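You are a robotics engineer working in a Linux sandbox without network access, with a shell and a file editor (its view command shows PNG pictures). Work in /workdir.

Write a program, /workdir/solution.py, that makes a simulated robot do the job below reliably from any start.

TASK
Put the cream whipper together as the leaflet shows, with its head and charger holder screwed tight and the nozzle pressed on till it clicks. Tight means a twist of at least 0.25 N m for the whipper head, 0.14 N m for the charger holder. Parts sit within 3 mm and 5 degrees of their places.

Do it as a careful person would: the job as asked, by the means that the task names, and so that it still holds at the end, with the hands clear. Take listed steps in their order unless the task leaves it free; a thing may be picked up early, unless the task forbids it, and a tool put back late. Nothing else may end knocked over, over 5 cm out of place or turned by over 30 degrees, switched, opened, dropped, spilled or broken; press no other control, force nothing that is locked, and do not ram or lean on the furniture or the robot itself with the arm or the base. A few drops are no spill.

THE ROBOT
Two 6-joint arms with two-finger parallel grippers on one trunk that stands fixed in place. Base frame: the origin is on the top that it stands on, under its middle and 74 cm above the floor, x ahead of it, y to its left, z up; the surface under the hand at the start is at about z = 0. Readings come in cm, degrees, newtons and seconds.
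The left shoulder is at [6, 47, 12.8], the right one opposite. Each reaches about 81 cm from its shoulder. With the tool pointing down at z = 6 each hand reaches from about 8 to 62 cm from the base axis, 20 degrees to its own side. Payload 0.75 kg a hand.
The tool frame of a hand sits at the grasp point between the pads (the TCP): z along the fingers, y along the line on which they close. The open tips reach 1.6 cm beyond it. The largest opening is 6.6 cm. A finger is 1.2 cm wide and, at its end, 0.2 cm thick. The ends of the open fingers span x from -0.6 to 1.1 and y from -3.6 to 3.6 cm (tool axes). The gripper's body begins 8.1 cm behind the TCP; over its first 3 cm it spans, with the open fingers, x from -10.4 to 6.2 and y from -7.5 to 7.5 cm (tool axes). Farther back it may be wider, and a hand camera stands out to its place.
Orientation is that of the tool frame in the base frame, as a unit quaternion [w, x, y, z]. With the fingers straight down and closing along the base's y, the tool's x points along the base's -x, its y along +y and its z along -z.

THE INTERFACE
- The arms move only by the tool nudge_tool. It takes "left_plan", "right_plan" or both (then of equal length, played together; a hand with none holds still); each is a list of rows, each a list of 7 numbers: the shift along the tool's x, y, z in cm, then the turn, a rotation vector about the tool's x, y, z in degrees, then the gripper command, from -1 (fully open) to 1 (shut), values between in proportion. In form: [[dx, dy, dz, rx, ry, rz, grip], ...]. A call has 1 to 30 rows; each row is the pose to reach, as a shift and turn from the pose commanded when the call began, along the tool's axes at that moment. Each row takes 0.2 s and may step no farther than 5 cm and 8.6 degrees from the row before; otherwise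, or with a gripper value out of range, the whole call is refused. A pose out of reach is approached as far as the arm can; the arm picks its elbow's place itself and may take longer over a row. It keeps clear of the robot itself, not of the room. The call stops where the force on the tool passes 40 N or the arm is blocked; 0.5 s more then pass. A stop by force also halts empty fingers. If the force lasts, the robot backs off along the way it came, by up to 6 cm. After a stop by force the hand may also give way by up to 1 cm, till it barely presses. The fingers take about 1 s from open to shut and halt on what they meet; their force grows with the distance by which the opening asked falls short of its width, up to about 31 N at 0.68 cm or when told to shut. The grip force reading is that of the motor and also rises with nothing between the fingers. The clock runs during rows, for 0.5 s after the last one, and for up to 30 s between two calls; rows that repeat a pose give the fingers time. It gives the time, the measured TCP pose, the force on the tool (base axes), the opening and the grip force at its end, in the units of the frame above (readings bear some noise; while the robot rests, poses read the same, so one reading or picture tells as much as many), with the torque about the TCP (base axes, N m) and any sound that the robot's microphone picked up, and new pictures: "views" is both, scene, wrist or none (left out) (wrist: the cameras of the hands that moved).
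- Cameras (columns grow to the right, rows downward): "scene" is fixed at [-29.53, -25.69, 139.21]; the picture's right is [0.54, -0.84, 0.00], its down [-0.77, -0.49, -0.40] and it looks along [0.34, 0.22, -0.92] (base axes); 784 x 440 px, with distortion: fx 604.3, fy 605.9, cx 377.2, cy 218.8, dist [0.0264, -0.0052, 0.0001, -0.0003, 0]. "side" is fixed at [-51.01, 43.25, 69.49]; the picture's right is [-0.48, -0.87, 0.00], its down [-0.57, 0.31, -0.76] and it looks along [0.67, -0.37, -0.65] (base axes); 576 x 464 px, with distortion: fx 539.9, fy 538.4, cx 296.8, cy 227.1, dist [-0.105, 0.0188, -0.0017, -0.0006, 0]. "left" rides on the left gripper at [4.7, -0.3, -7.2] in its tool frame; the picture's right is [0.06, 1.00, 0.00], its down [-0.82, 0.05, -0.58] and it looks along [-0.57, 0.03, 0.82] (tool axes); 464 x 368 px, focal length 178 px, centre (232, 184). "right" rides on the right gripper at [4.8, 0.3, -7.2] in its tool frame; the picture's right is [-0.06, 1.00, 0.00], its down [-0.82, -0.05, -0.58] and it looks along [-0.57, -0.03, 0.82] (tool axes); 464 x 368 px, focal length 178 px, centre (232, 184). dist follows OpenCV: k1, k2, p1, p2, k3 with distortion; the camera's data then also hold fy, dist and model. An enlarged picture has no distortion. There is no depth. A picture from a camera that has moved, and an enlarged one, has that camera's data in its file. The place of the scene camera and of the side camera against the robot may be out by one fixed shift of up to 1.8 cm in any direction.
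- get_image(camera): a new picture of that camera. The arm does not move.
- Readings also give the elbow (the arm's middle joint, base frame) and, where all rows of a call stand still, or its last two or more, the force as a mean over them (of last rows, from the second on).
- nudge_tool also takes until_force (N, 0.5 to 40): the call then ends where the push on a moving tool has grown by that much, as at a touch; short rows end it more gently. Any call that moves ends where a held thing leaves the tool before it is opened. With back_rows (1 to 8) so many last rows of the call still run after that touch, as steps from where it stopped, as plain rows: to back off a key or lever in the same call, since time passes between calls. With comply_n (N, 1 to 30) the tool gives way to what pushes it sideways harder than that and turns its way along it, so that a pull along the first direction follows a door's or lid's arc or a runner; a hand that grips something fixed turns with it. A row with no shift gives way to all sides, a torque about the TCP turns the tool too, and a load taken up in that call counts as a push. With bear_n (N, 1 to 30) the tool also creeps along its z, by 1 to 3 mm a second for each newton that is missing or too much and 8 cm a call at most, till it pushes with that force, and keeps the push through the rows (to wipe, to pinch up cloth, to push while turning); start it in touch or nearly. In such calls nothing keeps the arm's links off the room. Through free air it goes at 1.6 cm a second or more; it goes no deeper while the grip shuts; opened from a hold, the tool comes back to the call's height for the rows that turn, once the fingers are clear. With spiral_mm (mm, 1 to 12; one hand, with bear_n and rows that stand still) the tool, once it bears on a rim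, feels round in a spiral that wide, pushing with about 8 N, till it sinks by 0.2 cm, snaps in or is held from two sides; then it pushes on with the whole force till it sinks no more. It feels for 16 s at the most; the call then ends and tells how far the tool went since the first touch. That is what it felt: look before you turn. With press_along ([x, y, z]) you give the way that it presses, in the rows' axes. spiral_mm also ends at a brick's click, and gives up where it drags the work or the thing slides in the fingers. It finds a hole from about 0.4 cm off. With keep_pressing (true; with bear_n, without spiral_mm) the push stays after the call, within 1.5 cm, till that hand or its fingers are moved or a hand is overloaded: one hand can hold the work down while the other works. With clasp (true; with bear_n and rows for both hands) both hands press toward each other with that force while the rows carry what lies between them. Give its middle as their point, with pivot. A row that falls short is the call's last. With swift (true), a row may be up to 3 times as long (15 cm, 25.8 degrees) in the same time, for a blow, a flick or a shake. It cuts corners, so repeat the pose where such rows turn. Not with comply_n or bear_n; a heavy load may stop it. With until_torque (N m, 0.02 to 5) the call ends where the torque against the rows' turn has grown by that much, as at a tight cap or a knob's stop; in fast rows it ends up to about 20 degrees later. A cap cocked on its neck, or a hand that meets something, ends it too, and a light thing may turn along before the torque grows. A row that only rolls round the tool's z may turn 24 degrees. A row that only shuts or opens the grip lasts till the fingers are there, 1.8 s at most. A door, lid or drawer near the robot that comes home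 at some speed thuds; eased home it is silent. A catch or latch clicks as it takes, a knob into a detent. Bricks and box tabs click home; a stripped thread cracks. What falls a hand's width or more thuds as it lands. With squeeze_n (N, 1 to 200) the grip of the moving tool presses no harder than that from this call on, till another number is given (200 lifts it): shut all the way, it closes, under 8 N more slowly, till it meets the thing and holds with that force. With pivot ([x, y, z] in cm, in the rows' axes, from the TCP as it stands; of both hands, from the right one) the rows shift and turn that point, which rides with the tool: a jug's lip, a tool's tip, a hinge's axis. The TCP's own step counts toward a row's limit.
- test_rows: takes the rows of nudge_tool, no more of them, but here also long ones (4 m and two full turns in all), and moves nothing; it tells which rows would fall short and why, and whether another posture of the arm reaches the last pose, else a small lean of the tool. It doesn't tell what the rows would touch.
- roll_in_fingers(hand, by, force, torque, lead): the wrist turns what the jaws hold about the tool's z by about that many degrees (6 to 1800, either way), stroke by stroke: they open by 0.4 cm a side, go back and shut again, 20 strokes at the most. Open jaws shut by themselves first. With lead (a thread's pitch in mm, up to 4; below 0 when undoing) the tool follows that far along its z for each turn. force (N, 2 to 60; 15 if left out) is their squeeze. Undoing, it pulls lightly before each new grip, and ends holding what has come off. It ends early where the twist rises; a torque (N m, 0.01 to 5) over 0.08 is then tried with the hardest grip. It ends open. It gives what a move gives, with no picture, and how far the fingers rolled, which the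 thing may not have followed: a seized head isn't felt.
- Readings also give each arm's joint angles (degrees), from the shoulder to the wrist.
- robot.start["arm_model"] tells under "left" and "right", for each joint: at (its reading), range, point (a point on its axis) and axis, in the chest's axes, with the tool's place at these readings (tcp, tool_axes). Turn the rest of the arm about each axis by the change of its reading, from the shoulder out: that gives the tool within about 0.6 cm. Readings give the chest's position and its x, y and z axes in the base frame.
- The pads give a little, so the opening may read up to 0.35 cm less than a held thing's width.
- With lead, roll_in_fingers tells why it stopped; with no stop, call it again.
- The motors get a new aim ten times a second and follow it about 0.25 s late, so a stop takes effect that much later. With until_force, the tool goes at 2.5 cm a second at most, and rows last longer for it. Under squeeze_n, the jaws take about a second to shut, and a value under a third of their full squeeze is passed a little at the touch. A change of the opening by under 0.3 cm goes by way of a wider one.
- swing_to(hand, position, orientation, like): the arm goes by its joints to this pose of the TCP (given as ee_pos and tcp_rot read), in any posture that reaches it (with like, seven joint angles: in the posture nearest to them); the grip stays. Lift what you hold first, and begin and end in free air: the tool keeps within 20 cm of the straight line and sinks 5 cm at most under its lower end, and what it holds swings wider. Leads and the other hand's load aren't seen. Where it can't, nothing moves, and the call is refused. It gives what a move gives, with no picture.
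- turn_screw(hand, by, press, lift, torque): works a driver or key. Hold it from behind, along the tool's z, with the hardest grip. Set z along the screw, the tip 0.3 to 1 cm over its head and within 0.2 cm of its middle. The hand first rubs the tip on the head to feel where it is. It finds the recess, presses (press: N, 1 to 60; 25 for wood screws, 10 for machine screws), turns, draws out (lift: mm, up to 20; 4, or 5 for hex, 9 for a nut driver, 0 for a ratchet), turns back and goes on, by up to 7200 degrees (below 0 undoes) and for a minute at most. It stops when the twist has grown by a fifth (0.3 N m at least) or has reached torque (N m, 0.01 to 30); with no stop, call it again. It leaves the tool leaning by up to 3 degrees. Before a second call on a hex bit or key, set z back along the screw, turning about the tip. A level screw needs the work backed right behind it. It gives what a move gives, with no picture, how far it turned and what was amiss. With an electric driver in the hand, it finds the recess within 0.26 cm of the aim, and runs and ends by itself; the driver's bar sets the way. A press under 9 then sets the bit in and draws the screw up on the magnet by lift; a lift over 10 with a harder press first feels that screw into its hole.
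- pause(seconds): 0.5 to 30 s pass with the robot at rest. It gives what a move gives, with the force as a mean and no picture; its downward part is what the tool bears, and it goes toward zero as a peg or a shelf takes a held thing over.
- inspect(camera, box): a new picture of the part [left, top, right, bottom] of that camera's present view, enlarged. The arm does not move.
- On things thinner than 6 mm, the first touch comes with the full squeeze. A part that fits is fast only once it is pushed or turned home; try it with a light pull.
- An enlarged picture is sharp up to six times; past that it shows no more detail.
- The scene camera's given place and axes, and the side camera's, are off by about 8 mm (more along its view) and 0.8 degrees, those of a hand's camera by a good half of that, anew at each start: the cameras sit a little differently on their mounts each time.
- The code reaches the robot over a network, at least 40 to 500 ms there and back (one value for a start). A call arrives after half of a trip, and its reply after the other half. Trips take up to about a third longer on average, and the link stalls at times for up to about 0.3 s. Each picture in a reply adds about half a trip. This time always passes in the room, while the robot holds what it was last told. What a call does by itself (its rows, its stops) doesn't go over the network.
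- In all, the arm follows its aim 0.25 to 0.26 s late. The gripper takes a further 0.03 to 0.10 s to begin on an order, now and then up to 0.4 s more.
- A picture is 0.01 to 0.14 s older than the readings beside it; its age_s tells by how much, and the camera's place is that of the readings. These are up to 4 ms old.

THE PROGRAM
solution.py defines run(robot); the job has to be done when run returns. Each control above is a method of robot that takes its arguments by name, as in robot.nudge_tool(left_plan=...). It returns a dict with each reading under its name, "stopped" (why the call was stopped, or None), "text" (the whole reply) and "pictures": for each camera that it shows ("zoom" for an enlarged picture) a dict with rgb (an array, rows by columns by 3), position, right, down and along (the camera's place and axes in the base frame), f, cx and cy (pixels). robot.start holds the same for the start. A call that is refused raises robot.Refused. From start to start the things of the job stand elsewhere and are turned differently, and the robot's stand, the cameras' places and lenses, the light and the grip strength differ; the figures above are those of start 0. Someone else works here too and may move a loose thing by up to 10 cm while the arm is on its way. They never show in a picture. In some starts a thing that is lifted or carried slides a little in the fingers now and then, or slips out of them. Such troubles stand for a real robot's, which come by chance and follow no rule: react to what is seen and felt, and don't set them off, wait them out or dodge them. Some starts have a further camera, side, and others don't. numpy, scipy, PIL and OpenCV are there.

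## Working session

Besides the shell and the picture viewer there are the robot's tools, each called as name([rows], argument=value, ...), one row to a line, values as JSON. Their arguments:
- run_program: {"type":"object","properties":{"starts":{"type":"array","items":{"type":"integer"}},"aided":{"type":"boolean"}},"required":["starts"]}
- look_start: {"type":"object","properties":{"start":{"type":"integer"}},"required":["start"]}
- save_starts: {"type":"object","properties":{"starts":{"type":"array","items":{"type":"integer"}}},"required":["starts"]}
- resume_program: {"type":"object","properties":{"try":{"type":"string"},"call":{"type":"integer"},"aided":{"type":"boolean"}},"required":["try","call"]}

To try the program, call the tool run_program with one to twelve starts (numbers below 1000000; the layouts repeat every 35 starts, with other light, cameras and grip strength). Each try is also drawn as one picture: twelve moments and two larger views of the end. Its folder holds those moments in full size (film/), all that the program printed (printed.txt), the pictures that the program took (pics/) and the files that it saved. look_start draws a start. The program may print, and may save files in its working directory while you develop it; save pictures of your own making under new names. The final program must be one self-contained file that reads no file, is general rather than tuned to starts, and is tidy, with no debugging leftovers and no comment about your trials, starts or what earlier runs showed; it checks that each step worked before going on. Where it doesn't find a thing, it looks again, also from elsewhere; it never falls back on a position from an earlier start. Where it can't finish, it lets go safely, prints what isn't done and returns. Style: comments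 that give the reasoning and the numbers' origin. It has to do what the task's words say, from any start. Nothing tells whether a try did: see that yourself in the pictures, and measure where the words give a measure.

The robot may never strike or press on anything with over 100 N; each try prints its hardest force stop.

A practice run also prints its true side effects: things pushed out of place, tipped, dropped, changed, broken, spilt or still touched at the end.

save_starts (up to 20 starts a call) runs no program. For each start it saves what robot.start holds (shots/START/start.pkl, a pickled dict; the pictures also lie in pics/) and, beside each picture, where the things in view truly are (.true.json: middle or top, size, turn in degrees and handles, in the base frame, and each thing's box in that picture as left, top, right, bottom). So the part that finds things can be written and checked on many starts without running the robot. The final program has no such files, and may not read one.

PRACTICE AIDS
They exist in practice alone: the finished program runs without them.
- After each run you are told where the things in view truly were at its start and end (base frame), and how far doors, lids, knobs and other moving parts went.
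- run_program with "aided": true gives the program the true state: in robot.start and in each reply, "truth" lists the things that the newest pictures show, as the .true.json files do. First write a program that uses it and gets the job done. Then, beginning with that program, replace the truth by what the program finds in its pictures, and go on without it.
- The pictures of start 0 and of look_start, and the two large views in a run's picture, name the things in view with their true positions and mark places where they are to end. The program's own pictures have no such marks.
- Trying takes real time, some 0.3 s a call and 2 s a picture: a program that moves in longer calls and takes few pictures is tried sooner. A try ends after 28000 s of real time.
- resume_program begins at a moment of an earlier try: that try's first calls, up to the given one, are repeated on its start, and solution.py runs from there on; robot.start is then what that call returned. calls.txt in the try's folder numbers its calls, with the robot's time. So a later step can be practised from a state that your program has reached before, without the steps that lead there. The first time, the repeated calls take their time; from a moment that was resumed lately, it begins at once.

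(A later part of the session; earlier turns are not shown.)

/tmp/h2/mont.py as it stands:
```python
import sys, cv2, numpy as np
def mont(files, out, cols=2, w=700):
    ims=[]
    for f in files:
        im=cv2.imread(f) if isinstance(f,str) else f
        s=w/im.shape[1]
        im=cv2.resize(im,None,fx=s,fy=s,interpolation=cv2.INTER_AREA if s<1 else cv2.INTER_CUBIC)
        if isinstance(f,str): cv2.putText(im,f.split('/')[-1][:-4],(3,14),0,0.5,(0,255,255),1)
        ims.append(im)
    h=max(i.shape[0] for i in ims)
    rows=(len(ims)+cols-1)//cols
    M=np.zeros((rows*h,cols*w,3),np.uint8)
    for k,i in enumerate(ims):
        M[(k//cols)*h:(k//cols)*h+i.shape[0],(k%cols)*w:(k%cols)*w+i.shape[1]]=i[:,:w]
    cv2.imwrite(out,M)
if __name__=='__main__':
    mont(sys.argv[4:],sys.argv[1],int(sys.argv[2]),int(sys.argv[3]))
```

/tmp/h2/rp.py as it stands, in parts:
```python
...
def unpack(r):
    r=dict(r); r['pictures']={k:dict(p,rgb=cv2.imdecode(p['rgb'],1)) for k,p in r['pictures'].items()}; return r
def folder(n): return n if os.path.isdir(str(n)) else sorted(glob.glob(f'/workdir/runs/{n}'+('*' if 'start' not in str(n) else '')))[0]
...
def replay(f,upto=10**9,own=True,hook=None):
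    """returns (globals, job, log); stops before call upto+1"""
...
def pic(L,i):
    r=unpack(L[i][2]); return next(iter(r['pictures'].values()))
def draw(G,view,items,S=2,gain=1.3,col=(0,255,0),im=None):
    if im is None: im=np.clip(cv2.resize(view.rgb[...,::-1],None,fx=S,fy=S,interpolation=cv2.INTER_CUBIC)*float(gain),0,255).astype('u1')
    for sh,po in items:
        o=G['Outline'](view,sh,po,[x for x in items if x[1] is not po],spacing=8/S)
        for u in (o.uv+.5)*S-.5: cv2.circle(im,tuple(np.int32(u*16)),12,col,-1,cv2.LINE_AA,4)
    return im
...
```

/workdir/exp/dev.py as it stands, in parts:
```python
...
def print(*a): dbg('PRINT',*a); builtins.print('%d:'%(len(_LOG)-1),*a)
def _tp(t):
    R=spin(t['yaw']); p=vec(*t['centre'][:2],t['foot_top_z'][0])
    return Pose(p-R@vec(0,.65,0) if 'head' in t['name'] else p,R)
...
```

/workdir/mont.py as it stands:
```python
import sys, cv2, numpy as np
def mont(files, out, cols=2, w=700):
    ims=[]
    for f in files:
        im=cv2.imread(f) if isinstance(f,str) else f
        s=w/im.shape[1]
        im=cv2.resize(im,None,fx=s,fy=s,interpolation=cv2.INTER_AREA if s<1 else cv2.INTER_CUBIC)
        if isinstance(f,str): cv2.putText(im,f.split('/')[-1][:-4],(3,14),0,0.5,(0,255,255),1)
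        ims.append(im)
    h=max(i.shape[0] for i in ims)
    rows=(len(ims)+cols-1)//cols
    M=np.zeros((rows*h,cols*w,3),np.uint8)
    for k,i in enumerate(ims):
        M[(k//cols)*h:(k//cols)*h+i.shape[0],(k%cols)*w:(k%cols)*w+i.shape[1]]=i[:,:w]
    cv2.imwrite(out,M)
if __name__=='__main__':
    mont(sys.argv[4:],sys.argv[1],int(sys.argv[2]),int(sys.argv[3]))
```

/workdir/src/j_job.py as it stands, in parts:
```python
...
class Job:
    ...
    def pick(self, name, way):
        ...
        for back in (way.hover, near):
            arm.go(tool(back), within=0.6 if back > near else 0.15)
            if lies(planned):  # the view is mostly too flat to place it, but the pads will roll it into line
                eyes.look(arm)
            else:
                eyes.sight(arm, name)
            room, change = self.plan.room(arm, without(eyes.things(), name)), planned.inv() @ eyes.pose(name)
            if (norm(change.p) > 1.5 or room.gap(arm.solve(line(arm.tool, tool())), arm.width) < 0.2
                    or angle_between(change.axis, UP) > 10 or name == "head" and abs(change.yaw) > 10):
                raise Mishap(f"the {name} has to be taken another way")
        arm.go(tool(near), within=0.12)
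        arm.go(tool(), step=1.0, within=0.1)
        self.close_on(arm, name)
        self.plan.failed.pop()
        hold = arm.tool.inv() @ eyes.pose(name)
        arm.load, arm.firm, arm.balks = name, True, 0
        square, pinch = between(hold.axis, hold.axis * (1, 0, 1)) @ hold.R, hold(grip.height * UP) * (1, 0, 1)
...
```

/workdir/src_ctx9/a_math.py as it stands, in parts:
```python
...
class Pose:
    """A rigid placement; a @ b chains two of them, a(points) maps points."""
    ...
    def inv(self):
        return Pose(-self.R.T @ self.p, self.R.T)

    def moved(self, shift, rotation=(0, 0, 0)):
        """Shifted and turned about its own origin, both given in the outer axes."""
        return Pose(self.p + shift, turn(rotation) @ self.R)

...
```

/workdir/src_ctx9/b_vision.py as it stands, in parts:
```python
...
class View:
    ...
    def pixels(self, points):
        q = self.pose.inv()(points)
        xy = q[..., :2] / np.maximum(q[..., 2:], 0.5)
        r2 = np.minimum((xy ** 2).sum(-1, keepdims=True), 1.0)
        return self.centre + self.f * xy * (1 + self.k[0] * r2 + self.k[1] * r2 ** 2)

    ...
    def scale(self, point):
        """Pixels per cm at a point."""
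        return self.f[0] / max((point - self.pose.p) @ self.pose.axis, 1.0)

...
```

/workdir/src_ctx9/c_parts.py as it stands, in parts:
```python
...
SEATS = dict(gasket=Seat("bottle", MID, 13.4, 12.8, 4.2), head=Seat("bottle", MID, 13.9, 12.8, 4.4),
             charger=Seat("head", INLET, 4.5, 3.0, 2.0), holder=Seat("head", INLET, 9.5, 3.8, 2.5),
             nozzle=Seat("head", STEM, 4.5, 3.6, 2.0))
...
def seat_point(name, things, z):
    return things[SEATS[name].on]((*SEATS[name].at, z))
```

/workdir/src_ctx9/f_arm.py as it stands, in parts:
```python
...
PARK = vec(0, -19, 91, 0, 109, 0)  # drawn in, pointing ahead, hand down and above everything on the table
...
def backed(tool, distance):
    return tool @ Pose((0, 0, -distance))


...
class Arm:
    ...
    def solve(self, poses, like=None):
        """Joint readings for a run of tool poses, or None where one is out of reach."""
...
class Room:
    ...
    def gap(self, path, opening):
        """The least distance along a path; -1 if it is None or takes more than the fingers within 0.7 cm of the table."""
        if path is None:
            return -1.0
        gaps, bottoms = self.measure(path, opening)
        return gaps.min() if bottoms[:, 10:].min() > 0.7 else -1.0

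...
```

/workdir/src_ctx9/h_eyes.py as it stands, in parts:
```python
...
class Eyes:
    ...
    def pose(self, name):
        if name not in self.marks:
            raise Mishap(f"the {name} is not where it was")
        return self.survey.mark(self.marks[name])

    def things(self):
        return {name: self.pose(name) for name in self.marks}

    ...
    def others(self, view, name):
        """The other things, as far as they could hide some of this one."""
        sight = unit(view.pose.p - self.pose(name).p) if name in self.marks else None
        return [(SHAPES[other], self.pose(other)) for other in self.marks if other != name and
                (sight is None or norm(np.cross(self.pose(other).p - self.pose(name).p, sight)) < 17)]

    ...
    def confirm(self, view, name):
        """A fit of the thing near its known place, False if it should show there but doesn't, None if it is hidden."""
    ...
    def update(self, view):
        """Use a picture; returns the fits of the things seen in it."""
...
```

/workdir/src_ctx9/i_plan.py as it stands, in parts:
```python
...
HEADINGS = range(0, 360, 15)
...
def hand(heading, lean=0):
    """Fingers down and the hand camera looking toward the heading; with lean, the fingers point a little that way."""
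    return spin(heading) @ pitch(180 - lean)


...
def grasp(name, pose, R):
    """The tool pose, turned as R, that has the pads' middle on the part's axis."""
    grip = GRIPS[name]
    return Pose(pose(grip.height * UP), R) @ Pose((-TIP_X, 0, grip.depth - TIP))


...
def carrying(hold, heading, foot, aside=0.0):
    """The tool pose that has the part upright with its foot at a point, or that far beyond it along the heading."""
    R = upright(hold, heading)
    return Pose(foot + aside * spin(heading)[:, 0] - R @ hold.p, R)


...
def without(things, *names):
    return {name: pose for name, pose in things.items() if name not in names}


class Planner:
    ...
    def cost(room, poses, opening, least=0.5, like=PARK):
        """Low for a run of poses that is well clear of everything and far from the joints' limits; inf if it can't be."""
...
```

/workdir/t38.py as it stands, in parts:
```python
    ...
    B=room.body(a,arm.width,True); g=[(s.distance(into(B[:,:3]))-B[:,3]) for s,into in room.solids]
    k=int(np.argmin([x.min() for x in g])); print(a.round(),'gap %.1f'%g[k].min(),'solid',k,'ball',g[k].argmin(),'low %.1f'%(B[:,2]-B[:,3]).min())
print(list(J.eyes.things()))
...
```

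```bash
cd /workdir && cat > t59.py <<'E'
from rp import *
G,J,L=replay('033_start47',72)
globals().update({k:v for k,v in G.items() if not k.startswith('__') and k not in('load','source','pic','draw')})
arm=J.arms['left']; th=J.eyes.things(); P=J.plan
print({k:v.p for k,v in th.items()}, arm.load)
import pickle
def rep(hold):
    out=[]
    room=P.room(arm,without(th,'gasket','charger','bottle'))
    for h in HEADINGS:
        seat=SEATS['gasket']
        poses=[carrying(hold,h,seat_point('gasket',th,z),a) for z,a in((seat.over+3,4.2),(seat.over+1,0),(seat.rest,0))]
        poses+=[backed(poses[-1],6)]
        path=arm.solve(poses,PARK)
        if path is not None: print(h,'elbow',[round(a[2]) for a in path],'wr',[round(a[4]) for a in path],'roll',round(path[0][5]),'gap %.1f'%room.gap(path,6.6),P.cost(room,poses,6.6))
rep(arm.hold)
print('nominal'); rep(grasp('gasket',Pose(),hand(0,30)).inv())
E
python3 t59.py 2>&1 | tail -30
```

```text
42: the right arm builds the whipper at [ 22. -12.]
50: the gasket has gone from its place
50: the gasket does not show where it should
72: the gasket can't be set on as it is held
72: {'block': array([  1.3 , -10.06,  -0.  ]), 'charger': array([18.07, -0.48,  0.  ]), 'holder': array([22.46,  8.71, -0.  ]), 'head': array([13.62,  8.05, -0.  ]), 'nozzle': array([ 2.26, 21.25,  0.  ]), 'bottle': array([ 21.92, -12.09,  -0.  ])} gasket
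72: 270 elbow [26, 58, 61, 63] wr [78, 62, 59, 64] roll 13 gap 10.6 inf
72: 285 elbow [28, 60, 62, 65] wr [75, 59, 56, 61] roll -4 gap 10.6 inf
72: 300 elbow [26, 58, 61, 63] wr [78, 62, 59, 64] roll -20 gap 10.6 inf
72: nominal
72: 255 elbow [16, 53, 56, 57] wr [86, 68, 65, 71] roll 27 gap 10.6 inf
72: 270 elbow [28, 59, 61, 64] wr [76, 61, 58, 63] roll 13 gap 10.6 inf
72: 285 elbow [31, 61, 63, 66] wr [74, 59, 56, 61] roll -4 gap 10.6 0.015166763053275856
72: 300 elbow [28, 59, 61, 64] wr [76, 61, 58, 63] roll -20 gap 10.6 inf
72: 315 elbow [16, 53, 56, 57] wr [85, 68, 65, 71] roll -35 gap 10.4 inf
```

```bash
cd /workdir && cat > t60.py <<'E'
from rp import *
import sys
ims=[]
for f,c in (('033_start77',75),('033_start77',85),('033_start40',51),('033_start40',62),('033_start73',84)):
    G,J,L=replay(f,c)
    E=J.eyes; t=[t for t in L[c][2]['truth'] if 'gasket' in t['name']][0]
    p=pic(L,c); side=[k for k in L[c][2]['pictures']][0]
    view=E.view(side,p); pose=E.pose('gasket')
    found=E.confirm(view,'gasket')
    fits=[G['fit'](view,G['GASKET'],pose.moved(0.02*G['norm'](tilt)*G['UP'],tilt),[0.15,0.15,0.3,5,5,0.1],0.3*view.scale(pose.p),E.others(view,'gasket')) for tilt in G['hoops']((0,0),n=1).tolist()+G['hoops']((8,0),n=4).tolist()]
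    print('##',f,c,'true',t['tilt'],t['foot_top_z'],[(round(x.merit,2),round(G['angle_between'](x.pose.axis,G['UP']),1),round(x.pose.p[2],2)) for x in fits])
    b=max(fits,key=lambda x:x.merit); u=view.pixels(pose((0,0,1))).astype(int)
    for po in (pose,b.pose):
        im=draw(G,view,[(G['GASKET'],po)],S=4); x,y=u*4; ims.append(im[max(0,y-190):y+190,max(0,x-190):x+190])
mont(ims,'v/m.png',4,380)
E
python3 t60.py 2>&1 | grep "##"
```

```text
## 033_start77 75 true 0 [12.8, 13.9] [(0.76, 13.0, np.float64(12.92)), (0.73, 13.5, np.float64(12.93)), (0.75, 13.6, np.float64(12.94)), (0.76, 13.7, np.float64(12.94)), (0.71, 11.0, np.float64(12.91))]
## 033_start77 85 true 0 [12.8, 13.9] [(0.69, 11.1, np.float64(12.82)), (0.69, 12.3, np.float64(12.85)), (0.69, 10.9, np.float64(12.84)), (0.68, 10.2, np.float64(12.81)), (0.68, 12.7, np.float64(12.88))]
## 033_start40 51 true 0 [12.8, 13.9] [(0.68, 3.5, np.float64(12.61)), (0.76, 4.0, np.float64(12.33)), (0.7, 1.9, np.float64(12.66)), (0.7, 5.1, np.float64(12.66)), (0.7, 6.5, np.float64(12.64))]
## 033_start40 62 true 0 [12.8, 13.9] [(0.65, 2.6, np.float64(12.57)), (0.68, 3.7, np.float64(12.43)), (0.69, 2.3, np.float64(12.67)), (0.69, 4.2, np.float64(12.66)), (0.7, 7.5, np.float64(12.63))]
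## 033_start73 84 true 5 [12.7, 14.4] [(0.77, 7.6, np.float64(12.95)), (0.77, 7.5, np.float64(12.98)), (0.77, 6.5, np.float64(12.93)), (0.77, 7.9, np.float64(12.94)), (0.78, 8.7, np.float64(12.98))]
```

View /workdir/v/m.png

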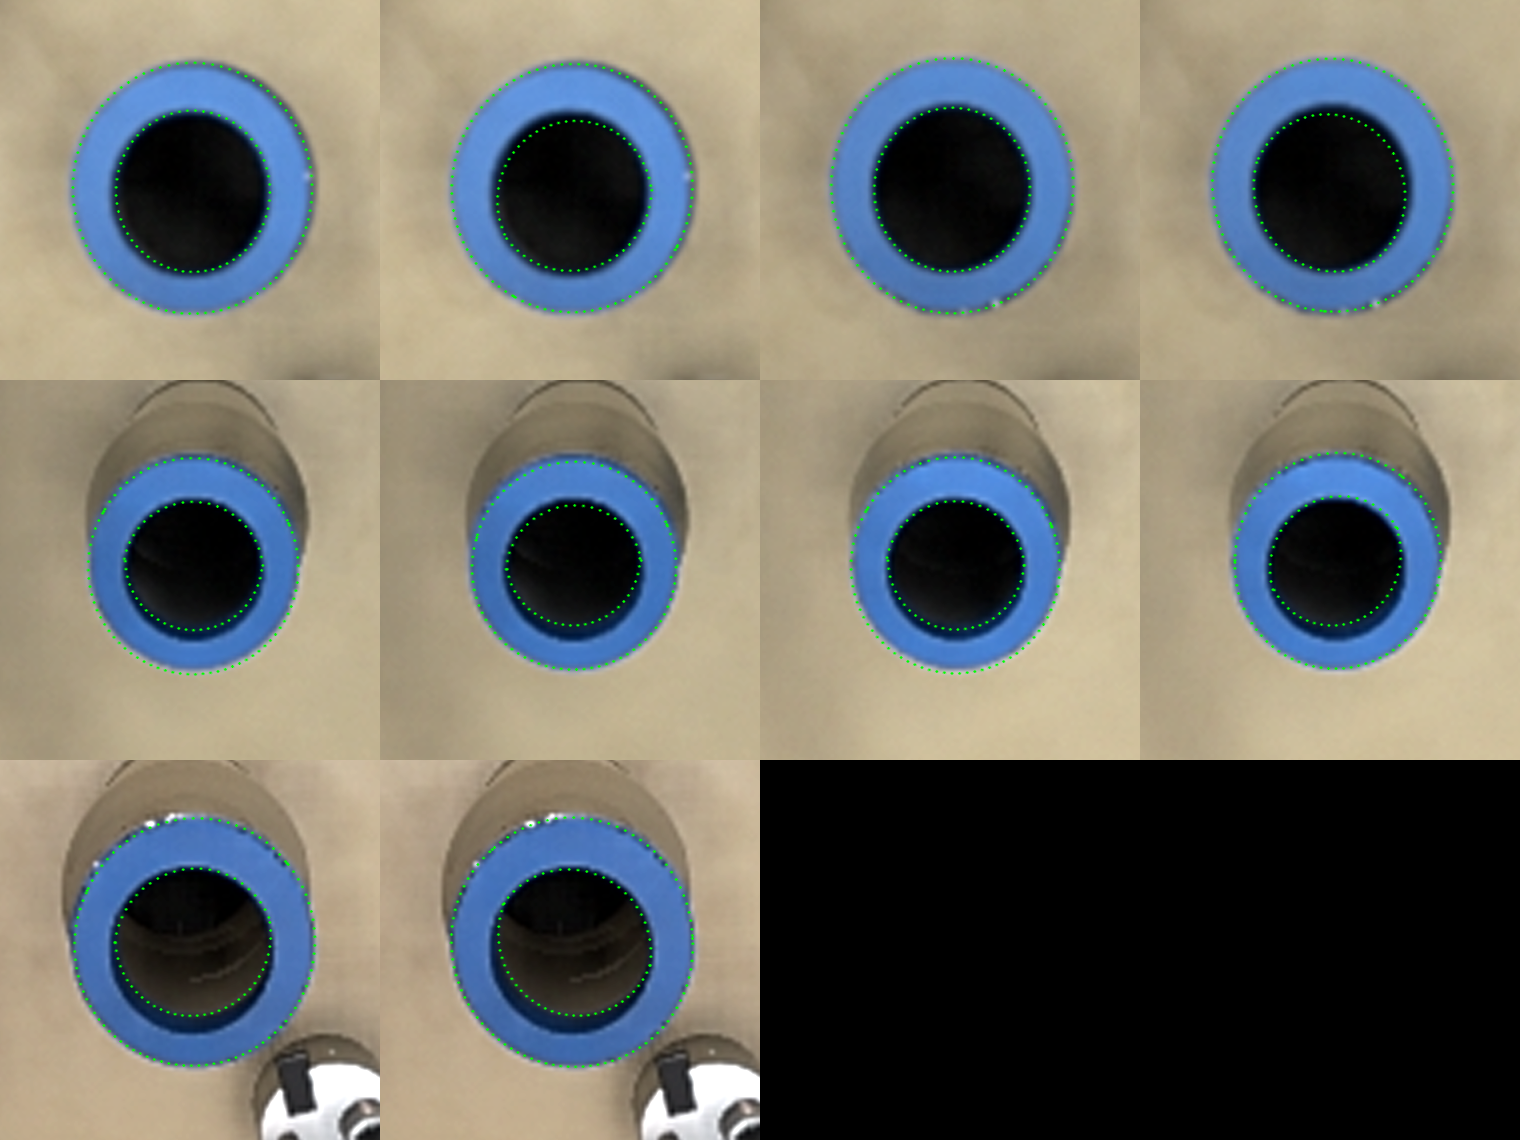

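```bash
cd /workdir && cat t44.py vs.py && sed -n 1,200p src/b_vision.py
```

```text
from t26 import *
for s in map(int,sys.argv[1:]):
    P,T=setup(s); t=time.process_time()
    w,spot=P.site(T); o='%d %s %s r%.0f'%(s,w.side,None if spot is None else spot[:2],norm(((T['bottle'].p if spot is None else spot)-SHOULDER[w.side])[:2]))
    if spot is not None: T['bottle']=Pose(spot)
    t1=time.process_time()
    for n in SEATS:
        y=P.delivery(n,T,w); o+=' | %s %s%.1f/%.0f %s'%(n[:2],y.arm.side[0],y.cost,angle_between(y.tool.axis,-UP),'' if y.spot is None else y.spot[:2])
        del T[n]
        if n=='head': T[n]=Pose(T['bottle'].p+12*UP,spin(bearing(T['bottle'].p-SHOULDER[w.side])))
        if n=='holder': T[n]=T['head']@Pose((*INLET,3.8))
    print(o,'%.0fs %.0fs'%(t1-t,time.process_time()-t1),flush=True)
"""all logged views with camera pose, covers and true poses"""
from dv import *
NM={'whipper bottle':'bottle','whipper gasket':'gasket','whipper head':'head','gas charger':'charger','charger holder':'holder','whipper nozzle':'nozzle','charger block':'block'}
def allviews(pat='*',fixed=True):
    for f in sorted(glob.glob('sights/%s.pkl'%pat)):
        S=pickle.load(open(f,'rb'))
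        for i,s in S.items():
            pic=dict(s['pic'],rgb=cv2.imdecode(s['pic']['rgb'],1)); v=View(pic,Pose(*s['pose'])); v.name=s['name']
            v.covers=[(h,Pose()) for h in FIXED]+([(HULLS['leaflet'],Pose(*s['leaflet']))] if s['leaflet'] else [])
            for side,a in s['arms'].items():
                if side==s['name']: v.covers+=[(h,Pose(*a['tool'])) for h in finger_hulls(a['width'])]
                else: v.covers.append((Balls(a['balls']*(1,1,1,.85)),Pose()))
                if a['load']: v.covers.append((SHAPES[a['load']],Pose(*a['tool'])@Pose(*a['hold'])))
            yield f[7:-4],i,s,v,{n:Pose(*p) for n,p in s['marks'].items()},{n:tpose(t) for n,t in s['true'].items()}
    if fixed:
      from tr import truth
      for st in range(20):
        T={NM[n]:tpose(t) for n,t in truth(st).items() if n in NM}
        for k in ('scene','side'):
            try: v,_=CAM(st,k)
            except KeyError: continue
            v.name=k; v.covers=[(h,Pose()) for h in FIXED]
            yield 's%d'%st,0,dict(built={'bottle':0},arms={}),v,T,T
def free(v,name,M):
    spots=SPOTS; rest={n:p for n,p in M.items() if n!=name}
    for solid,pose in [(HULLS[n],p) for n,p in rest.items()]+[c for c in v.covers if c[0] in FIXED or c[0] is HULLS['leaflet']]:
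        spots=spots[solid.distance(pose.inv()(spots+.5*UP))>.6*SHAPES[name].radius]
    return spots,[(SHAPES[n],p) for n,p in rest.items()]


# ---------------------------------------------------------------- pictures and outlines

def grid(xs, ys):
    return np.stack(np.meshgrid(xs, ys, [0.0], indexing="ij"), -1).reshape(-1, 3)


TABLE = grid(np.arange(-4, 25), np.arange(-35, 36))  # between the arms' bases there is mostly bare table


class View:
    """A picture and its camera. Edges are sought in two channels: brightness and warmth (red against blue)."""

    def __init__(self, picture, pose=None):
        self.rgb = picture["rgb"]
        self.h, self.w = self.rgb.shape[:2]
        axes = np.c_[picture["right"], picture["down"], picture["along"]]
        self.given = Pose(picture["position"], Rotation.from_matrix(axes).as_matrix())
        self.pose = pose or self.given
        self.f = vec(picture["f"], picture.get("fy", picture["f"]))
        self.centre = vec(picture["cx"], picture["cy"]) - 0.5  # array indices name pixel centres
        self.k = list(picture.get("dist", (0, 0)))[:2]
        self.covers = []  # (shape, pose) of what is known to stand in the way, such as the fingers
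        self._slopes, self._tints = {}, None

    def pixels(self, points):
        q = self.pose.inv()(points)
        xy = q[..., :2] / np.maximum(q[..., 2:], 0.5)
        r2 = np.minimum((xy ** 2).sum(-1, keepdims=True), 1.0)
        return self.centre + self.f * xy * (1 + self.k[0] * r2 + self.k[1] * r2 ** 2)

    def rays(self, pixels):
        xy = raw = (np.asarray(pixels, float) - self.centre) / self.f
        for _ in range(4 if any(self.k) else 0):
            r2 = (xy ** 2).sum(-1, keepdims=True)
            xy = raw / (1 + self.k[0] * r2 + self.k[1] * r2 ** 2)
        return np.concatenate([xy, np.ones_like(xy[..., :1])], -1) @ self.pose.R.T

    def on_level(self, pixels, z):
        """Where the pixels' rays meet the level plane at height z."""
        d = self.rays(pixels)
        return self.pose.p + d * ((z - self.pose.p[2]) / np.minimum(d[..., 2], -1e-3))[..., None]

    def scale(self, point):
        """Pixels per cm at a point."""
        return self.f[0] / max((point - self.pose.p) @ self.pose.axis, 1.0)

    def inside(self, uv, margin=2):
        return ((uv[..., 0] > margin) & (uv[..., 0] < self.w - 1 - margin)
                & (uv[..., 1] > margin) & (uv[..., 1] < self.h - 1 - margin))

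    def sample(self, image, points):
        """The values of a picture-sized map where points (n, m, 3) show; NaN outside the picture."""
        if not len(points):
            return np.zeros(points.shape[:2])
        uv = self.pixels(points).astype(np.float32)
        uv[(points - self.pose.p) @ self.pose.axis < 1] = -9
        return np.concatenate([cv2.remap(image, part[..., 0], part[..., 1], cv2.INTER_LINEAR, borderValue=np.nan)
                               for part in np.array_split(uv, len(uv) // 30000 + 1)])  # OpenCV's limit on rows

    def tint(self, name):
        """How much each pixel has a colour (0 to 1). Colours count from the table's, which cancels light and cast."""
        if self._tints is None:
            rgb = np.log(cv2.GaussianBlur(self.rgb.astype(np.float32), (0, 0), 0.7) + 4)
            warm, light = rgb[..., 0] - rgb[..., 2], rgb.mean(2)
            w, l = (self.sample(image, TABLE[None])[0] for image in (warm, light))
            seen = np.isfinite(w)
            w, l = (w[seen], l[seen]) if seen.sum() > 100 else (warm[::4, ::4].ravel(), light[::4, ::4].ravel())
            table = (l > np.percentile(l, 85) - 0.5) & (w > np.percentile(w, 80) - 0.1)  # light and warm, unlike the floor
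            warm, light = warm - np.median(w[table]), light - np.median(l[table])

            def ramp(x, zero, one):
                return np.clip((x - zero) / (one - zero), 0, 1)

            # Measured against the table (log of red over blue, log of brightness): gasket -1.1, -0.2; charger
            # 1.1, -0.9; block 0.5, -0.2; holder -0.25, -1.2; head -0.3, 0.45; nozzle -0.14, 0; bottle 0, -0.5 or less.
            dark, blue = ramp(light, -0.35, -0.8), ramp(warm, -0.5, -0.8)
            self._tints = dict(blue=blue, gold=ramp(warm, 0.3, 0.8), dark=dark * ramp(warm, 0.4, 0.2),
                               wood=ramp(warm, 0.1, 0.3), steel=ramp(light, -0.27, -0.42) * ramp(warm, 0.4, 0.2) * (1 - blue),
                               pale=ramp(warm, -0.01, -0.14) * (1 - dark) * (1 - blue),
                               paper=ramp(warm, -0.02, -0.08) * (1 - dark), table=ramp(np.abs(warm), 0.13, 0.07) * (1 - dark))
        return self._tints[name]

    def slopes(self, blur):
        """Gradients (brightness u, v, warmth u, v), scaled so that a step reads as its relative height."""
        if blur not in self._slopes:
            rgb = self.rgb.astype(np.float32)
            grey = cv2.GaussianBlur(rgb.mean(2), (0, 0), blur)
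            floor = 0.25 * np.percentile(grey, 75) + 4  # keeps the grain of dark areas from counting
            warm = cv2.GaussianBlur(rgb[..., 0] - rgb[..., 2], (0, 0), blur) / (grey + floor)
            level = cv2.GaussianBlur(grey, (0, 0), 2 * blur + 1) + floor
            gain = 2.5 * np.hypot(blur, 0.8) / 8
            self._slopes[blur] = gain * np.dstack([
                cv2.Sobel(grey, -1, 1, 0) / level, cv2.Sobel(grey, -1, 0, 1) / level,
                cv2.Sobel(warm, -1, 1, 0), cv2.Sobel(warm, -1, 0, 1)])
        return self._slopes[blur]

    def edge_strength(self, uv, normal, cue, blur):
        """How well pixels uv (n, m, 2) show an edge with these normals (n, 2) and cues (n, 2)."""
        uv = uv.astype(np.float32)
        g = cv2.remap(self.slopes(blur), uv[..., 0], uv[..., 1], cv2.INTER_LINEAR)
        nu, nv = normal[:, :1], normal[:, 1:]
        across = np.stack([g[..., 0] * nu + g[..., 1] * nv, g[..., 2] * nu + g[..., 3] * nv])
        along = np.stack([g[..., 1] * nu - g[..., 0] * nv, g[..., 3] * nu - g[..., 2] * nv])
        w = cue.T[:, :, None]
        signed = (w * across).sum(0) - np.abs((w * along).sum(0))
        either = np.hypot(*across) - np.hypot(*along)
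        return np.maximum(np.where(cue.any(1)[:, None], signed, either), 0)


# What changes on crossing an edge outward, as weights on (brightness, warmth).
ANY, LIGHTER, DARKER = (0, 0), (1, 0), (-1, 0)
FROM_BLUE, TO_BLUE, FROM_WHITE, FROM_GREY, FROM_GOLD = (0, 0.7), (0, -0.7), (-0.6, 2), (1.5, 1.5), (0.3, -0.7)


class Shape:
    """A part as turned solids plus the marked edges that show well in a picture."""

    def __init__(self, solids, rings=(), lines=(), blocks=(), colour=None):
        # solid: (centre xy, closed profile [(r, z)] running outward, up and back in, cue or None, z range)
        # ring: (centre xy, r, z, cue); line: (start, end, outward, cue); block: (pose, half sizes)
        self.solids = [(vec(*c, 0), np.array(p, float), cue, span) for c, p, cue, span in solids]
        # colour: (tint, points that have it, points that have not), in a frame whose x points toward the camera
        self.rings, self.lines, self.blocks, self.colour = rings, lines, blocks, colour
        self.round = not lines
        self.height = max([p[:, 1].max() for _, p, _, _ in self.solids], default=0.0)
        self.radius = max([p[:, 0].max() + norm(c) for c, p, _, _ in self.solids], default=1.0)
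        self.middle = vec(0, 0, self.height / 2)
        self.sections = []
        for _, profile, _, _ in self.solids:  # cross-sections at 0.2 mm, shaved so that an edge can't hide itself
            both = np.r_[profile, profile[::-1] * (-1, 1)]
            mask = np.zeros((int(self.height * 50) + 10, 400), np.uint8)
            cv2.fillPoly(mask, [np.int32(np.round(both * 50)) + (200, 5)], 1)
            self.sections.append(cv2.erode(mask, np.ones((3, 3), np.uint8))[:, 200:] > 0)

    def plain(self):
        """The same shape for a background that may be anything."""
        shape = copy.copy(self)
        shape.solids = [(c, profile, cue if cue in (None, FROM_BLUE) else ANY, span) for c, profile, cue, span in self.solids]
        return shape

    def bare(self, cue):
        """Its outline alone, with one cue all round."""
        return Shape([(c[:2], profile, cue, (-1, 99)) for c, profile, _, _ in self.solids], colour=self.colour)

    def contains(self, q):
        hit = np.zeros(q.shape[:-1], bool)
        for (c, _, _, _), section in zip(self.solids, self.sections):
            i = np.clip(np.round(q[..., 2] * 50).astype(int) + 5, 0, len(section) - 1)
            j = np.minimum(np.round(np.hypot(q[..., 0] - c[0], q[..., 1] - c[1]) * 50).astype(int), 199)
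            hit |= section[i, j]
        for pose, half in self.blocks:
            hit |= (np.abs(pose.inv()(q)) < np.array(half) - 0.03).all(-1)
        return hit

    def hides(self, points, eye):
        """Which points (own frame) this shape hides from the eye."""
        d = unit(eye - points)
        reach = np.hypot(self.radius, self.height / 2) + 1.5
        start = np.maximum(((self.middle - points) * d).sum(1) - reach, 0.06)
        t = start[:, None] + 2 * reach * np.linspace(0, 1, 70) ** 1.5
        return self.contains(points[:, None] + t[..., None] * d[:, None]).any(1)

    def outline(self, eye, step):
        """Rows (point, tangent, outward, cue, edge number) of the edges seen from the eye, in the own frame."""
        rows = []

        def add(points, tangent, outward, cue, number):
            n = len(points)
            rows.append(np.c_[points, np.broadcast_to(tangent, (n, 3)), np.broadcast_to(outward, (n, 3)),
                              np.broadcast_to(cue, (n, 2)), np.full(n, number)])

        def circle(r):
            a = np.linspace(0, 2 * np.pi, max(10, int(2 * np.pi * r / step)), endpoint=False)
            return np.c_[np.cos(a), np.sin(a), 0 * a], np.c_[-np.sin(a), np.cos(a), 0 * a]

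        def spaced(a, b):
            n = max(1, int(round(norm(b - a) / step)))
            return a + (b - a) * ((np.arange(n) + 0.5) / n)[:, None]

        for number, (c, r, z, cue) in enumerate(self.rings):
            radial, tangent = circle(r)
            add(vec(*c, z) + r * radial, tangent, radial, cue, number)
        for number, (a, b, outward, cue) in enumerate(self.lines, 50):
            add(spaced(a, b), unit(b - a), outward, cue, number)
        for index, (c, profile, cue, span) in enumerate(self.solids):
            if cue is None:
                continue
            e = eye - c
            rho, phi = max(np.hypot(e[0], e[1]), 1e-6), np.arctan2(e[1], e[0])
            normals = unit(np.diff(profile, axis=0))[:, ::-1] * (1, -1)
            for i, ((r, z), (nr, nz)) in enumerate(zip(profile, normals)):
                r2, z2 = profile[i + 1]
                number = 100 * (index + 1) + i
                if i and r > 0 and span[0] <= z <= span[1]:  # a corner is outline where one of its faces turns away
                    radial, tangent = circle(r)
                    mr, mz = normals[i - 1]
                    lean = radial @ e - r
                    keep = (mr * lean + mz * (e[2] - z)) * (nr * lean + nz * (e[2] - z)) < 0
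```

```bash
cd /workdir && sed -n 200,402p src/b_vision.py; cat sights.py; ls sights
```

```text
                    keep = (mr * lean + mz * (e[2] - z)) * (nr * lean + nz * (e[2] - z)) < 0
                    if mr * nz - mz * nr > 0 and keep.any():
                        add((c + z * UP + r * radial)[keep], tangent[keep],
                            ((nr + mr) * radial + (nz + mz) * UP)[keep], cue, number)
                cosine = (nr * r + nz * (z - e[2])) / (nr * rho) if nr > 0.05 else 2
                if abs(cosine) < 1 and span[0] <= min(z, z2) and max(z, z2) <= span[1]:
                    for a in (phi + np.arccos(cosine), phi - np.arccos(cosine)):  # the two grazing lines of a cone
                        radial = vec(np.cos(a), np.sin(a), 0)
                        p, q = c + r * radial + z * UP, c + r2 * radial + z2 * UP
                        add(spaced(p, q), unit(q - p), nr * radial + nz * UP, cue, number + 50)
        rows = np.concatenate(rows) if rows else np.zeros((0, 12))
        return rows[~self.hides(rows[:, :3], eye)]


class Outline:
    """The edges of a placed shape that a view should show."""

    def __init__(self, view, shape, pose, others=(), spacing=4.0, clip=True):
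        step = np.clip(spacing / view.scale(pose(shape.middle)), 0.06, 0.7)
        rows = shape.outline(pose.inv()(view.pose.p), step)
        self.total = max(len(rows), 1)
        points = pose(rows[:, :3])
        keep = (points - view.pose.p) @ view.pose.axis > 1
        for other, place in [*others, *view.covers]:
            keep &= ~other.hides(place.inv()(points), place.inv()(view.pose.p))
        uv = view.pixels(points)
        if clip:
            keep &= view.inside(uv)
        # An edge that merely happens to run beside a nearer one would be mistaken for it.
        depth, scale = np.linalg.norm(points - view.pose.p, axis=1), view.scale(pose(shape.middle))
        beside = (cdist(uv, uv) < min(5, 0.3 * scale)) & (depth[:, None] > depth + 1.5) & (rows[:, 11:] != rows[:, 11])
        keep &= ~(beside & keep).any(1)
        rows, self.points, self.uv = rows[keep], points[keep], uv[keep]
        self.local, self.cue, self.number = rows[:, :3], rows[:, 9:11], rows[:, 11].astype(int)
        tangent = view.pixels(self.points + 0.01 * rows[:, 3:6] @ pose.R.T) - self.uv
        outward = view.pixels(self.points + 0.01 * rows[:, 6:9] @ pose.R.T) - self.uv
        normal = unit(tangent[:, ::-1] * (1, -1))
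        self.normal = normal * np.where((normal * outward).sum(1) < 0, -1, 1)[:, None]
        self.view = view

    def __len__(self):
        return len(self.uv)

    def offsets(self, reach):
        """For each point the distance (px, outward) to the likeliest edge within reach, and the trust in it."""
        blur = 0.8 if reach < 5 else 1.5
        t = np.arange(-1.5 * reach - 1, 1.5 * reach + 1.01, 0.5)
        s = self.view.edge_strength(self.uv[:, None] + t[:, None] * self.normal[:, None], self.normal, self.cue, blur)
        peak = np.zeros(s.shape, bool)
        peak[:, 1:-1] = (s[:, 1:-1] >= s[:, :-2]) & (s[:, 1:-1] > s[:, 2:])
        merit = peak * s ** 2 / (s ** 2 + 0.12 ** 2)
        best = np.clip((merit * np.exp(-0.5 * (t / reach) ** 2)).argmax(1), 2, len(t) - 3)
        n = np.arange(len(s))
        left, mid, right = s[n, best - 2], s[n, best], s[n, best + 2]
        shift = np.clip(0.5 * (right - left) / np.maximum(2 * mid - left - right, 1e-6), -0.5, 0.5)
        return t[best] + shift, merit[n, best]

    def best_shift(self, reach, blur=1.5):
        """The shift in the picture (px) that lays the outline best on edges, and its merit (0 to 1)."""
        axis = np.arange(-reach, reach + 0.01, max(blur, reach / 45))
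        shifts = np.stack(np.meshgrid(axis, axis), -1).reshape(-1, 2)
        pick = slice(None, None, max(1, len(self) // 120))
        s = self.view.edge_strength(self.uv[pick, None] + shifts, self.normal[pick], self.cue[pick], blur)
        merit = (s / (s + 0.1)).mean(0) * (1 - 0.1 * (shifts ** 2).sum(1) / reach ** 2)
        return shifts[merit.argmax()], float(merit.max())

    def sensitivity(self, origin):
        """Outward pixel motion per cm of shift and per degree of turn about the origin (n, 6)."""
        d = np.stack([((self.view.pixels(self.points + 0.01 * e) - self.uv) * self.normal).sum(1) / 0.01
                      for e in np.eye(3)], 1)
        return np.c_[d, np.radians(np.cross(self.points - origin, d))]


def fit(view, shape, pose, loose, reach=0.0, others=(), origin=None, depths=(0,), axes=np.eye(3)):
    """Lay a shape on the picture's edges, starting from a guess.

    loose: how far the guess may be out (shifts in cm, then turns in degrees about the origin, along the axes).
    reach: pixels within which the outline is first sought as a whole, at each of the depths (cm farther away).
    """
    origin = shape.middle if origin is None else origin
    prior = block_diag(axes, axes) @ np.diag(np.asarray(loose, float) ** -2) @ block_diag(axes, axes).T
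    outline = Outline(view, shape, pose, others)
    if len(outline) < 8:
        return Fit(view, shape, pose, outline)
    moved, best = np.zeros(6), -1
    for depth in depths if reach else ():
        away = depth * unit(pose(origin) - view.pose.p)
        outline = Outline(view, shape, pose.moved(away), others)
        shift, merit = outline.best_shift(reach, 1.5 if view.scale(pose.p) * shape.radius > 15 else 0.8)
        if merit > best:
            J = outline.sensitivity(pose(origin))[:, :3]
            across = np.linalg.solve(J.T @ J + prior[:3, :3] * 10, J.T @ (outline.normal @ shift))
            moved[:3], best = away + across, merit
    pose = pose.moved(moved[:3])
    widest = np.clip(0.17 * view.scale(pose.p), 2.0, 8.0)
    for window in np.geomspace(widest, 1.5, 6):
        outline = Outline(view, shape, pose, others, spacing=np.clip(view.scale(pose.p) / 8, 1.5, 4))
        if len(outline) < 8:
            break
        gaps, trust = outline.offsets(window)
        J = outline.sensitivity(pose(origin))
        step = np.zeros(6)
        for _ in range(3):
            w = trust / (1 + ((gaps - J @ step) / (window / 2)) ** 2) * min(1, 60 / len(gaps)) / (window / 3) ** 2
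            step = np.linalg.solve(J.T @ (w[:, None] * J) + prior, J.T @ (w * gaps) - prior @ moved)
        moved += step
        centre = pose(origin)
        pose = Pose(centre + step[:3], turn(step[3:]) @ pose.R) @ Pose(-origin)
    return Fit(view, shape, pose, Outline(view, shape, pose, others, spacing=np.clip(view.scale(pose.p) / 8, 1.5, 4)))


class Fit:
    """A fitted pose; merit is the share of its visible outline that lies on an edge, shown the share that is visible."""

    def __init__(self, view, shape, pose, outline):
        self.view, self.shape, self.pose, self.outline = view, shape, pose, outline
        self.shown, self.merit, self.match = len(outline) / outline.total, 0.0, 0.0
        if len(outline) >= 8:
            slack = 0.6 + 0.02 * view.scale(pose.p)  # the models are good to about 0.2 mm
            self.gaps, trust = outline.offsets(1.5 * slack)
            self.trust = trust / (1 + (self.gaps / slack) ** 4)
            self.merit = float(self.trust.mean())

    @property
    def score(self):
        """Joins the outline's merit with the colour's match, which a search sets."""
        return self.merit * self.match * min(1, self.shown / 0.6)

    @property
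    def all_round(self):
        """Like merit, but low if the top, the sides or the bottom fail: a slim thing's sides fit at any height."""
        if not self.merit:
            return 0.0
        down = self.outline.normal[:, 1]
        parts = [max(self.trust[part].mean(), 0.02) if part.any() else 0.3 for part in (down < -0.6, abs(down) <= 0.6, down > 0.6)]
        return float(np.prod(parts) ** (1 / 3))

    def evidence(self):
        """(S, b): the edges say S @ move = b for a small move of the shape about its middle, in units of the error."""
        middle = self.pose(self.shape.middle)
        scale = self.view.scale(middle)
        bias = 0.012 + 0.2 / scale  # cm by which an edge may be misplaced all round
        w = np.sqrt(self.trust * min(1, 30 / len(self.trust))) / (bias * scale)
        Q, S = np.linalg.qr(self.outline.sensitivity(middle) * w[:, None])
        ray = middle - self.view.pose.p
        doubt = np.diag([0.04 ** 2] * 3 + [(0.1 + np.degrees(bias / max(self.shape.height, self.shape.radius))) ** 2] * 3)
        doubt[:3, :3] += np.outer(ray, ray) * (0.003 + bias / self.shape.radius) ** 2  # size tells depth only roughly
        white = np.linalg.inv(np.linalg.cholesky(np.eye(6) + S @ doubt @ S.T))
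        return white @ S, white @ Q.T @ (w * self.gaps)


def colour_match(view, shape, spots, yaw=None):
    """For each spot, how much more of the shape's colour lies where it would stand than around it (up to 1)."""
    x = unit((view.pose.p - spots) * (1, 1, 0)) if yaw is None else np.broadcast_to(spin(yaw)[:, 0], spots.shape)
    frames = np.stack([x, np.cross(UP, x), 0 * x + UP], 1)
    tint, inner, outer = shape.colour

    def share(image, probes):  # what lies outside the picture counts against, once it is more than a third
        values = view.sample(image, spots[:, None] + probes @ frames)
        return np.nansum(values, 1) / np.maximum(np.isfinite(values).sum(1), 0.67 * len(probes))

    return share(view.tint(tint), inner) + share((1 - view.tint(tint)) * (0.4 + 0.6 * view.tint("table")), outer) - 1


def peaks(points, scores, apart, least, count):
    """Indices of the best scores whose points lie apart."""
    scores, found = scores.copy(), []
    while len(scores) and len(found) < count and scores.max() > least:
        found.append(int(scores.argmax()))
        scores[np.linalg.norm(points - points[found[-1]], axis=1) < apart] = -1
    return found


class Hull:
    """A convex solid. Distances are taken to its faces' planes, which errs on the safe side at edges."""

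    def __init__(self, corners):
        self.faces = np.unique(ConvexHull(corners).equations.round(6), axis=0)

    def distance(self, points):
        return (points @ self.faces[:, :3].T + self.faces[:, 3]).max(-1)

    def hides(self, points, eye):
        """Clips each line of sight against the faces; it is hidden if a piece is left."""
        far, near = points @ self.faces[:, :3].T + self.faces[:, 3] + 0.05, self.faces[:, :3] @ eye + self.faces[:, 3] + 0.05
        t = near / np.where(np.abs(near - far) < 1e-9, 1e-9, near - far)
        enter, leave = np.where(near > far, t, 0).max(1), np.where(near > far, 1, t).min(1)
        return np.maximum(enter, 0) < np.minimum(leave, 1)


class Balls:
    """A solid made of balls, given as rows (x, y, z, radius)."""

    def __init__(self, rows):
        self.centres, self.radii = rows[:, :3], rows[:, 3]

    def distance(self, points):
        return (np.linalg.norm(points[..., None, :] - self.centres, axis=-1) - self.radii).min(-1)

    def hides(self, points, eye):
        c, length = self.centres - eye, np.linalg.norm(points - eye, axis=1, keepdims=True)
        along = (points - eye) @ c.T / length
        return ((along > 0) & (along < length) & ((c ** 2).sum(1) - along ** 2 < self.radii ** 2)).any(1)
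"""collect all Eyes.update calls of aided runs -> sights/RUN.pkl : call -> dict(pic, camera pose, marks, built, truth, tool, width, load)"""
from rp import *
os.makedirs('/workdir/sights',exist_ok=True)
for f in sys.argv[1:]:
    out={}; G=source(f); L=load(f); G['_ST']['replay']=1; G['print']=lambda *a:None
    E=G['Eyes']; up=E.update; pk=lambda p:(p.p.copy(),p.R.copy())
    def spy(self,view,*a,**k):
        i=len(G['_LOG'])-1; before={n:pk(p) for n,p in self.things().items()}
        r=up(self,view,*a,**k)
        if i and L[i][2]['pictures']:
            arms={h:dict(tool=pk(x.tool),width=x.width,load=x.load,hold=x.load and pk(x.hold),balls=x.balls(x.angles,x.width)) for h,x in self.arms.items()}
            out[i]=dict(pic=next(iter(L[i][2]['pictures'].values())),name=view.name,pose=pk(self.survey.camera(view.name,view.angles)),before=before,marks={n:pk(p) for n,p in self.things().items()},built=dict(self.built),true=dict(G['_T']),arms=arms,seen={n:x.merit for n,x in r.items()},leaflet=self.leaflet and pk(self.leaflet.pose))
        return r
    E.update=spy
    try: G['_run'](G['_Spy'](Robot(L,int(os.environ.get('UPTO',10**9)),None)))
    except BaseException as e: print(f,'end',repr(e)[:80])
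    pickle.dump(out,open('/workdir/sights/%s.pkl'%os.path.basename(folder(f)),'wb')); print(f,len(out))
026_start12.pkl
026_start2.pkl
026_start5.pkl
026_start6.pkl
027_start0.pkl
027_start1.pkl
027_start10.pkl
027_start11.pkl
027_start17.pkl
027_start19.pkl
028_start18.pkl
028_start8.pkl
```

```bash
cd /workdir && timeout 560 python3 t44.py $(seq 0 19) > v/plan_before.txt 2>&1; cat v/plan_before.txt
```

```text
0 left [ 6. 26.] r21 | ga l0.8/0  | he r1.3/0 [14.  6.] | ch l0.4/0  | ho l0.1/0  | no l6.7/30 [14.  8.] 23s 10s
1 left None r34 | ga l0.0/0  | he l0.2/0  | ch r2.7/30  | ho l0.0/0  | no r3.1/0 [18.  0.] 11s 3s
2 left [20.  6.] r43 | ga l0.2/0  | he l0.5/0  | ch r0.7/15  | ho l0.3/0  | no l1.7/15  10s 1s
3 right [16. -2.] r46 | ga l0.4/0  | he r0.6/0  | ch l0.3/0  | ho r0.5/0  | no r1.6/15  9s 1s
4 left [26.  4.] r47 | ga l0.6/15  | he l0.3/0  | ch l0.4/0  | ho l0.7/15  | no l2.4/15  13s 1s
5 right None r46 | ga r0.5/0  | he l0.6/15  | ch l0.0/0  | ho r0.6/15  | no r1.7/15  11s 1s
6 right [ 30. -26.] r32 | ga r0.0/0  | he r0.1/0  | ch r0.0/0  | ho r0.1/0  | no r1.7/15  11s 1s
7 left [20.  8.] r41 | ga r1.8/15  | he l0.4/0  | ch r1.9/15  | ho l0.5/0  | no l1.8/15  10s 1s
8 right None r31 | ga r0.1/0  | he l1.9/15 [18.  0.] | ch r1.2/15  | ho r0.2/0  | no r1.7/15  16s 3s
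9 left [14.  8.] r40 | ga l0.1/0  | he l0.2/0  | ch l1.0/0  | ho l0.4/0  | no l2.0/15  12s 1s
10 right [ 26. -24.] r30 | ga r0.0/0  | he r0.2/0  | ch r1.4/0  | ho r0.0/0  | no r2.1/15  11s 1s
11 right [ 10. -26.] r21 | ga r0.0/0  | he r0.6/0  | ch r0.3/0  | ho r0.0/0  | no r1.6/15  16s 1s
12 left [12. 24.] r24 | ga l0.6/0  | he l0.5/0  | ch l0.0/0  | ho l0.0/0  | no l2.2/15  17s 1s
13 left [20.  4.] r45 | ga r0.4/0  | he l0.2/0  | ch r0.6/15  | ho l0.9/0  | no l1.9/15  13s 1s
14 right None r40 | ga r0.1/0  | he r0.3/0  | ch r0.0/0  | ho r1.1/0  | no r3.5/30  9s 5s
15 left [30. 20.] r36 | ga l0.0/0  | he l0.7/0  | ch l0.1/0  | ho l2.3/0  | no l1.7/15  13s 1s
16 left [26. 26.] r29 | ga l0.7/15  | he r1.7/0 [26. -2.] | ch l0.0/0  | ho l0.6/15  | no l2.0/15  18s 5s
17 left [12. 10.] r37 | ga l2.5/15  | he l0.2/0  | ch l1.8/15  | ho l2.4/30  | no l2.1/15  6s 3s
18 right [12. -4.] r43 | ga r0.5/0  | he l0.3/0  | ch r0.2/0  | ho r0.3/0  | no l2.9/0 [26.  2.] 11s 2s
19 right None r36 | ga r0.3/0  | he r0.0/0  | ch r0.0/0  | ho r0.0/0  | no l4.5/15 [14.  0.] 20s 9s
```

```bash
cd /workdir && (UPTO=170 timeout 570 python3 sights.py 029_start13 029_start14 029_start3 029_start4 029_start7 029_start9 033_start37 033_start39 033_start40 2>&1 | grep -v "^[0-9]*:" | grep -v " end " > v/s1.txt &  UPTO=170 timeout 570 python3 sights.py 030_start0 030_start11 030_start13 030_start15 030_start16 030_start19 033_start47 033_start73 033_start77 2>&1 | grep -v "^[0-9]*:" | grep -v " end " > v/s2.txt; wait); cat v/s1.txt v/s2.txt | tr '\n' ';'; cat exp/drop.py; cat lv.py; grep -n "def tpose" -A6 dv.py
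```

```text
029_start13 27;029_start14 24;029_start3 25;029_start4 28;029_start7 29;029_start9 31;033_start37 14;033_start39 26;033_start40 23;030_start0 33;030_start11 26;030_start13 27;030_start15 29;030_start16 29;030_start19 23;033_start47 38;033_start73 27;033_start77 27;
def _run(robot):
    job=Job(robot); job.take_stock(); E,P=job.eyes,job.plan; rng=np.random.default_rng(int(abs(E.pose('bottle').p[0])*100))
    def one(name):
        T=E.things(); rest=without(T,name)
        sp=P.free_spots(rest,6); sp=sp[rng.permutation(len(sp))]
        for spot in sp[:12]:
            way=P.fetch(name,T,job.arms.values(),spot=spot)
            if way: break
        job.pick(name,way); arm=way.arm
        c,h=P.setting(arm,name,arm.hold,E.things(),spot=spot)
        job.travel(arm,carrying(arm.hold,h,spot+15*UP))
        d=spin(rng.uniform(0,360))[:,0]
        a=arm.tool
        arm.go(a.moved(-2*d))
        path=arm.solve([a.moved(k*1.5*d) for k in range(-1,4)]); rows=[]; st=links(arm.side,arm.aim)[2].inv()
        for i,q in enumerate(path):
            m=st@links(arm.side,q)[2]; rows.append([*m.p.tolist(),*turn_of(m.R).tolist(),1. if i<1 else -1.])
        arm.aim=path[-1]; arm.grip=-1; arm.load=None
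        arm.call('nudge_tool',**{arm.side+'_plan':rows}); arm.call('pause',seconds=3)
        job.park(arm); E.take('scene'); t=_T.get(name)
        print('DROP',name,'at',spot[:2],'->',t and (t['centre'],t['tilt'],t['yaw']))
        if t: E.upset[name]=Pose(vec(*t['centre'][:2],0))
    for name in ('nozzle','charger','holder','gasket','head'):
        try: one(name)
        except Exception as e: print('ERR',name,repr(e)); attempt(job.regroup)
    job.park(*job.arms.values())
    for cam in E.fixed:
        v=E.take(cam); TT=dict(_T)
        for n in ('nozzle','charger','holder'):
            if n in TT: E.zoom(v,vec(*TT[n]['centre']))
    v=E.take('scene'); TT=dict(_T)
    for n,t in TT.items(): print('END',n,t['centre'],t['tilt'])
    for arm in job.arms.values():
        for lo in job.lookouts(arm)[:3]:
            room=P.room(arm,E.things()); pose=lo.moved(24*UP)
            if room.gap(arm.solve([pose],PARK),OPEN)>3: job.travel(arm,pose); E.take(arm.side)
        for n in ('nozzle','charger','holder'):
            if n in TT:
                for k in range(8):
                    pose=backed(Pose(vec(*TT[n]['centre']),hand(rng.uniform(0,360),45)),15)
                    if P.cost(P.room(arm,E.things()),[pose],OPEN,2)<9:
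                        if attempt(lambda:job.travel(arm,pose)): E.take(arm.side)
                        break
        job.park(arm)
    dbg('CK'); 
    lf=E.leaflet
    if lf: lf.view=lf.outline=None
    _Pk(open('ck%03d.pkl'%(len(_LOG)-1),'wb')).dump(job)
# views of run 031 with lying parts
from rp import *
import io,time
G=source(); N=G['_N']
def job(run):
    f=sorted(glob.glob(folder(run)+'/ck*.pkl'))[-1]
    u=G['_Up'](open(f,'rb')); u.robot=None
    return u.load()
def views(s):
    run=f'031_start{s}'; J=job(run); L=load(run); E=J.eyes
    z=[i for i,(n,k,r) in enumerate(L) if n=='get_image' and k['camera']=='scene']; i0=z[-2]
    last=None
    for i,(n,k,r) in enumerate(L):
        if 'time' in r: last=r
        if i>=i0 and n in('get_image','inspect'):
            for a in J.arms.values(): a.read(last)
            yield i,k['camera']+('Z' if n=='inspect' else ''),E,E.view(k['camera'],pic(L,i)),{N[t['name']]:t for t in r['truth'] if t['name'] in N}
7:def tpose(t):
8-    p=vec(*t['centre'][:2],t['foot_top_z'][0]); R=spin(t['yaw'])
9-    if 'head' in t['name']: p=p-R@vec(0,0.65,0)
10-    return Pose(p,R)
11-def draw(view,items,S=2,gain=1.3,col=(0,255,0),im=None):
12-    if im is None: im=np.clip(cv2.resize(view.rgb[...,::-1],None,fx=S,fy=S,interpolation=cv2.INTER_CUBIC)*float(gain),0,255).astype('u1')
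13-    for sh,po in items:
```

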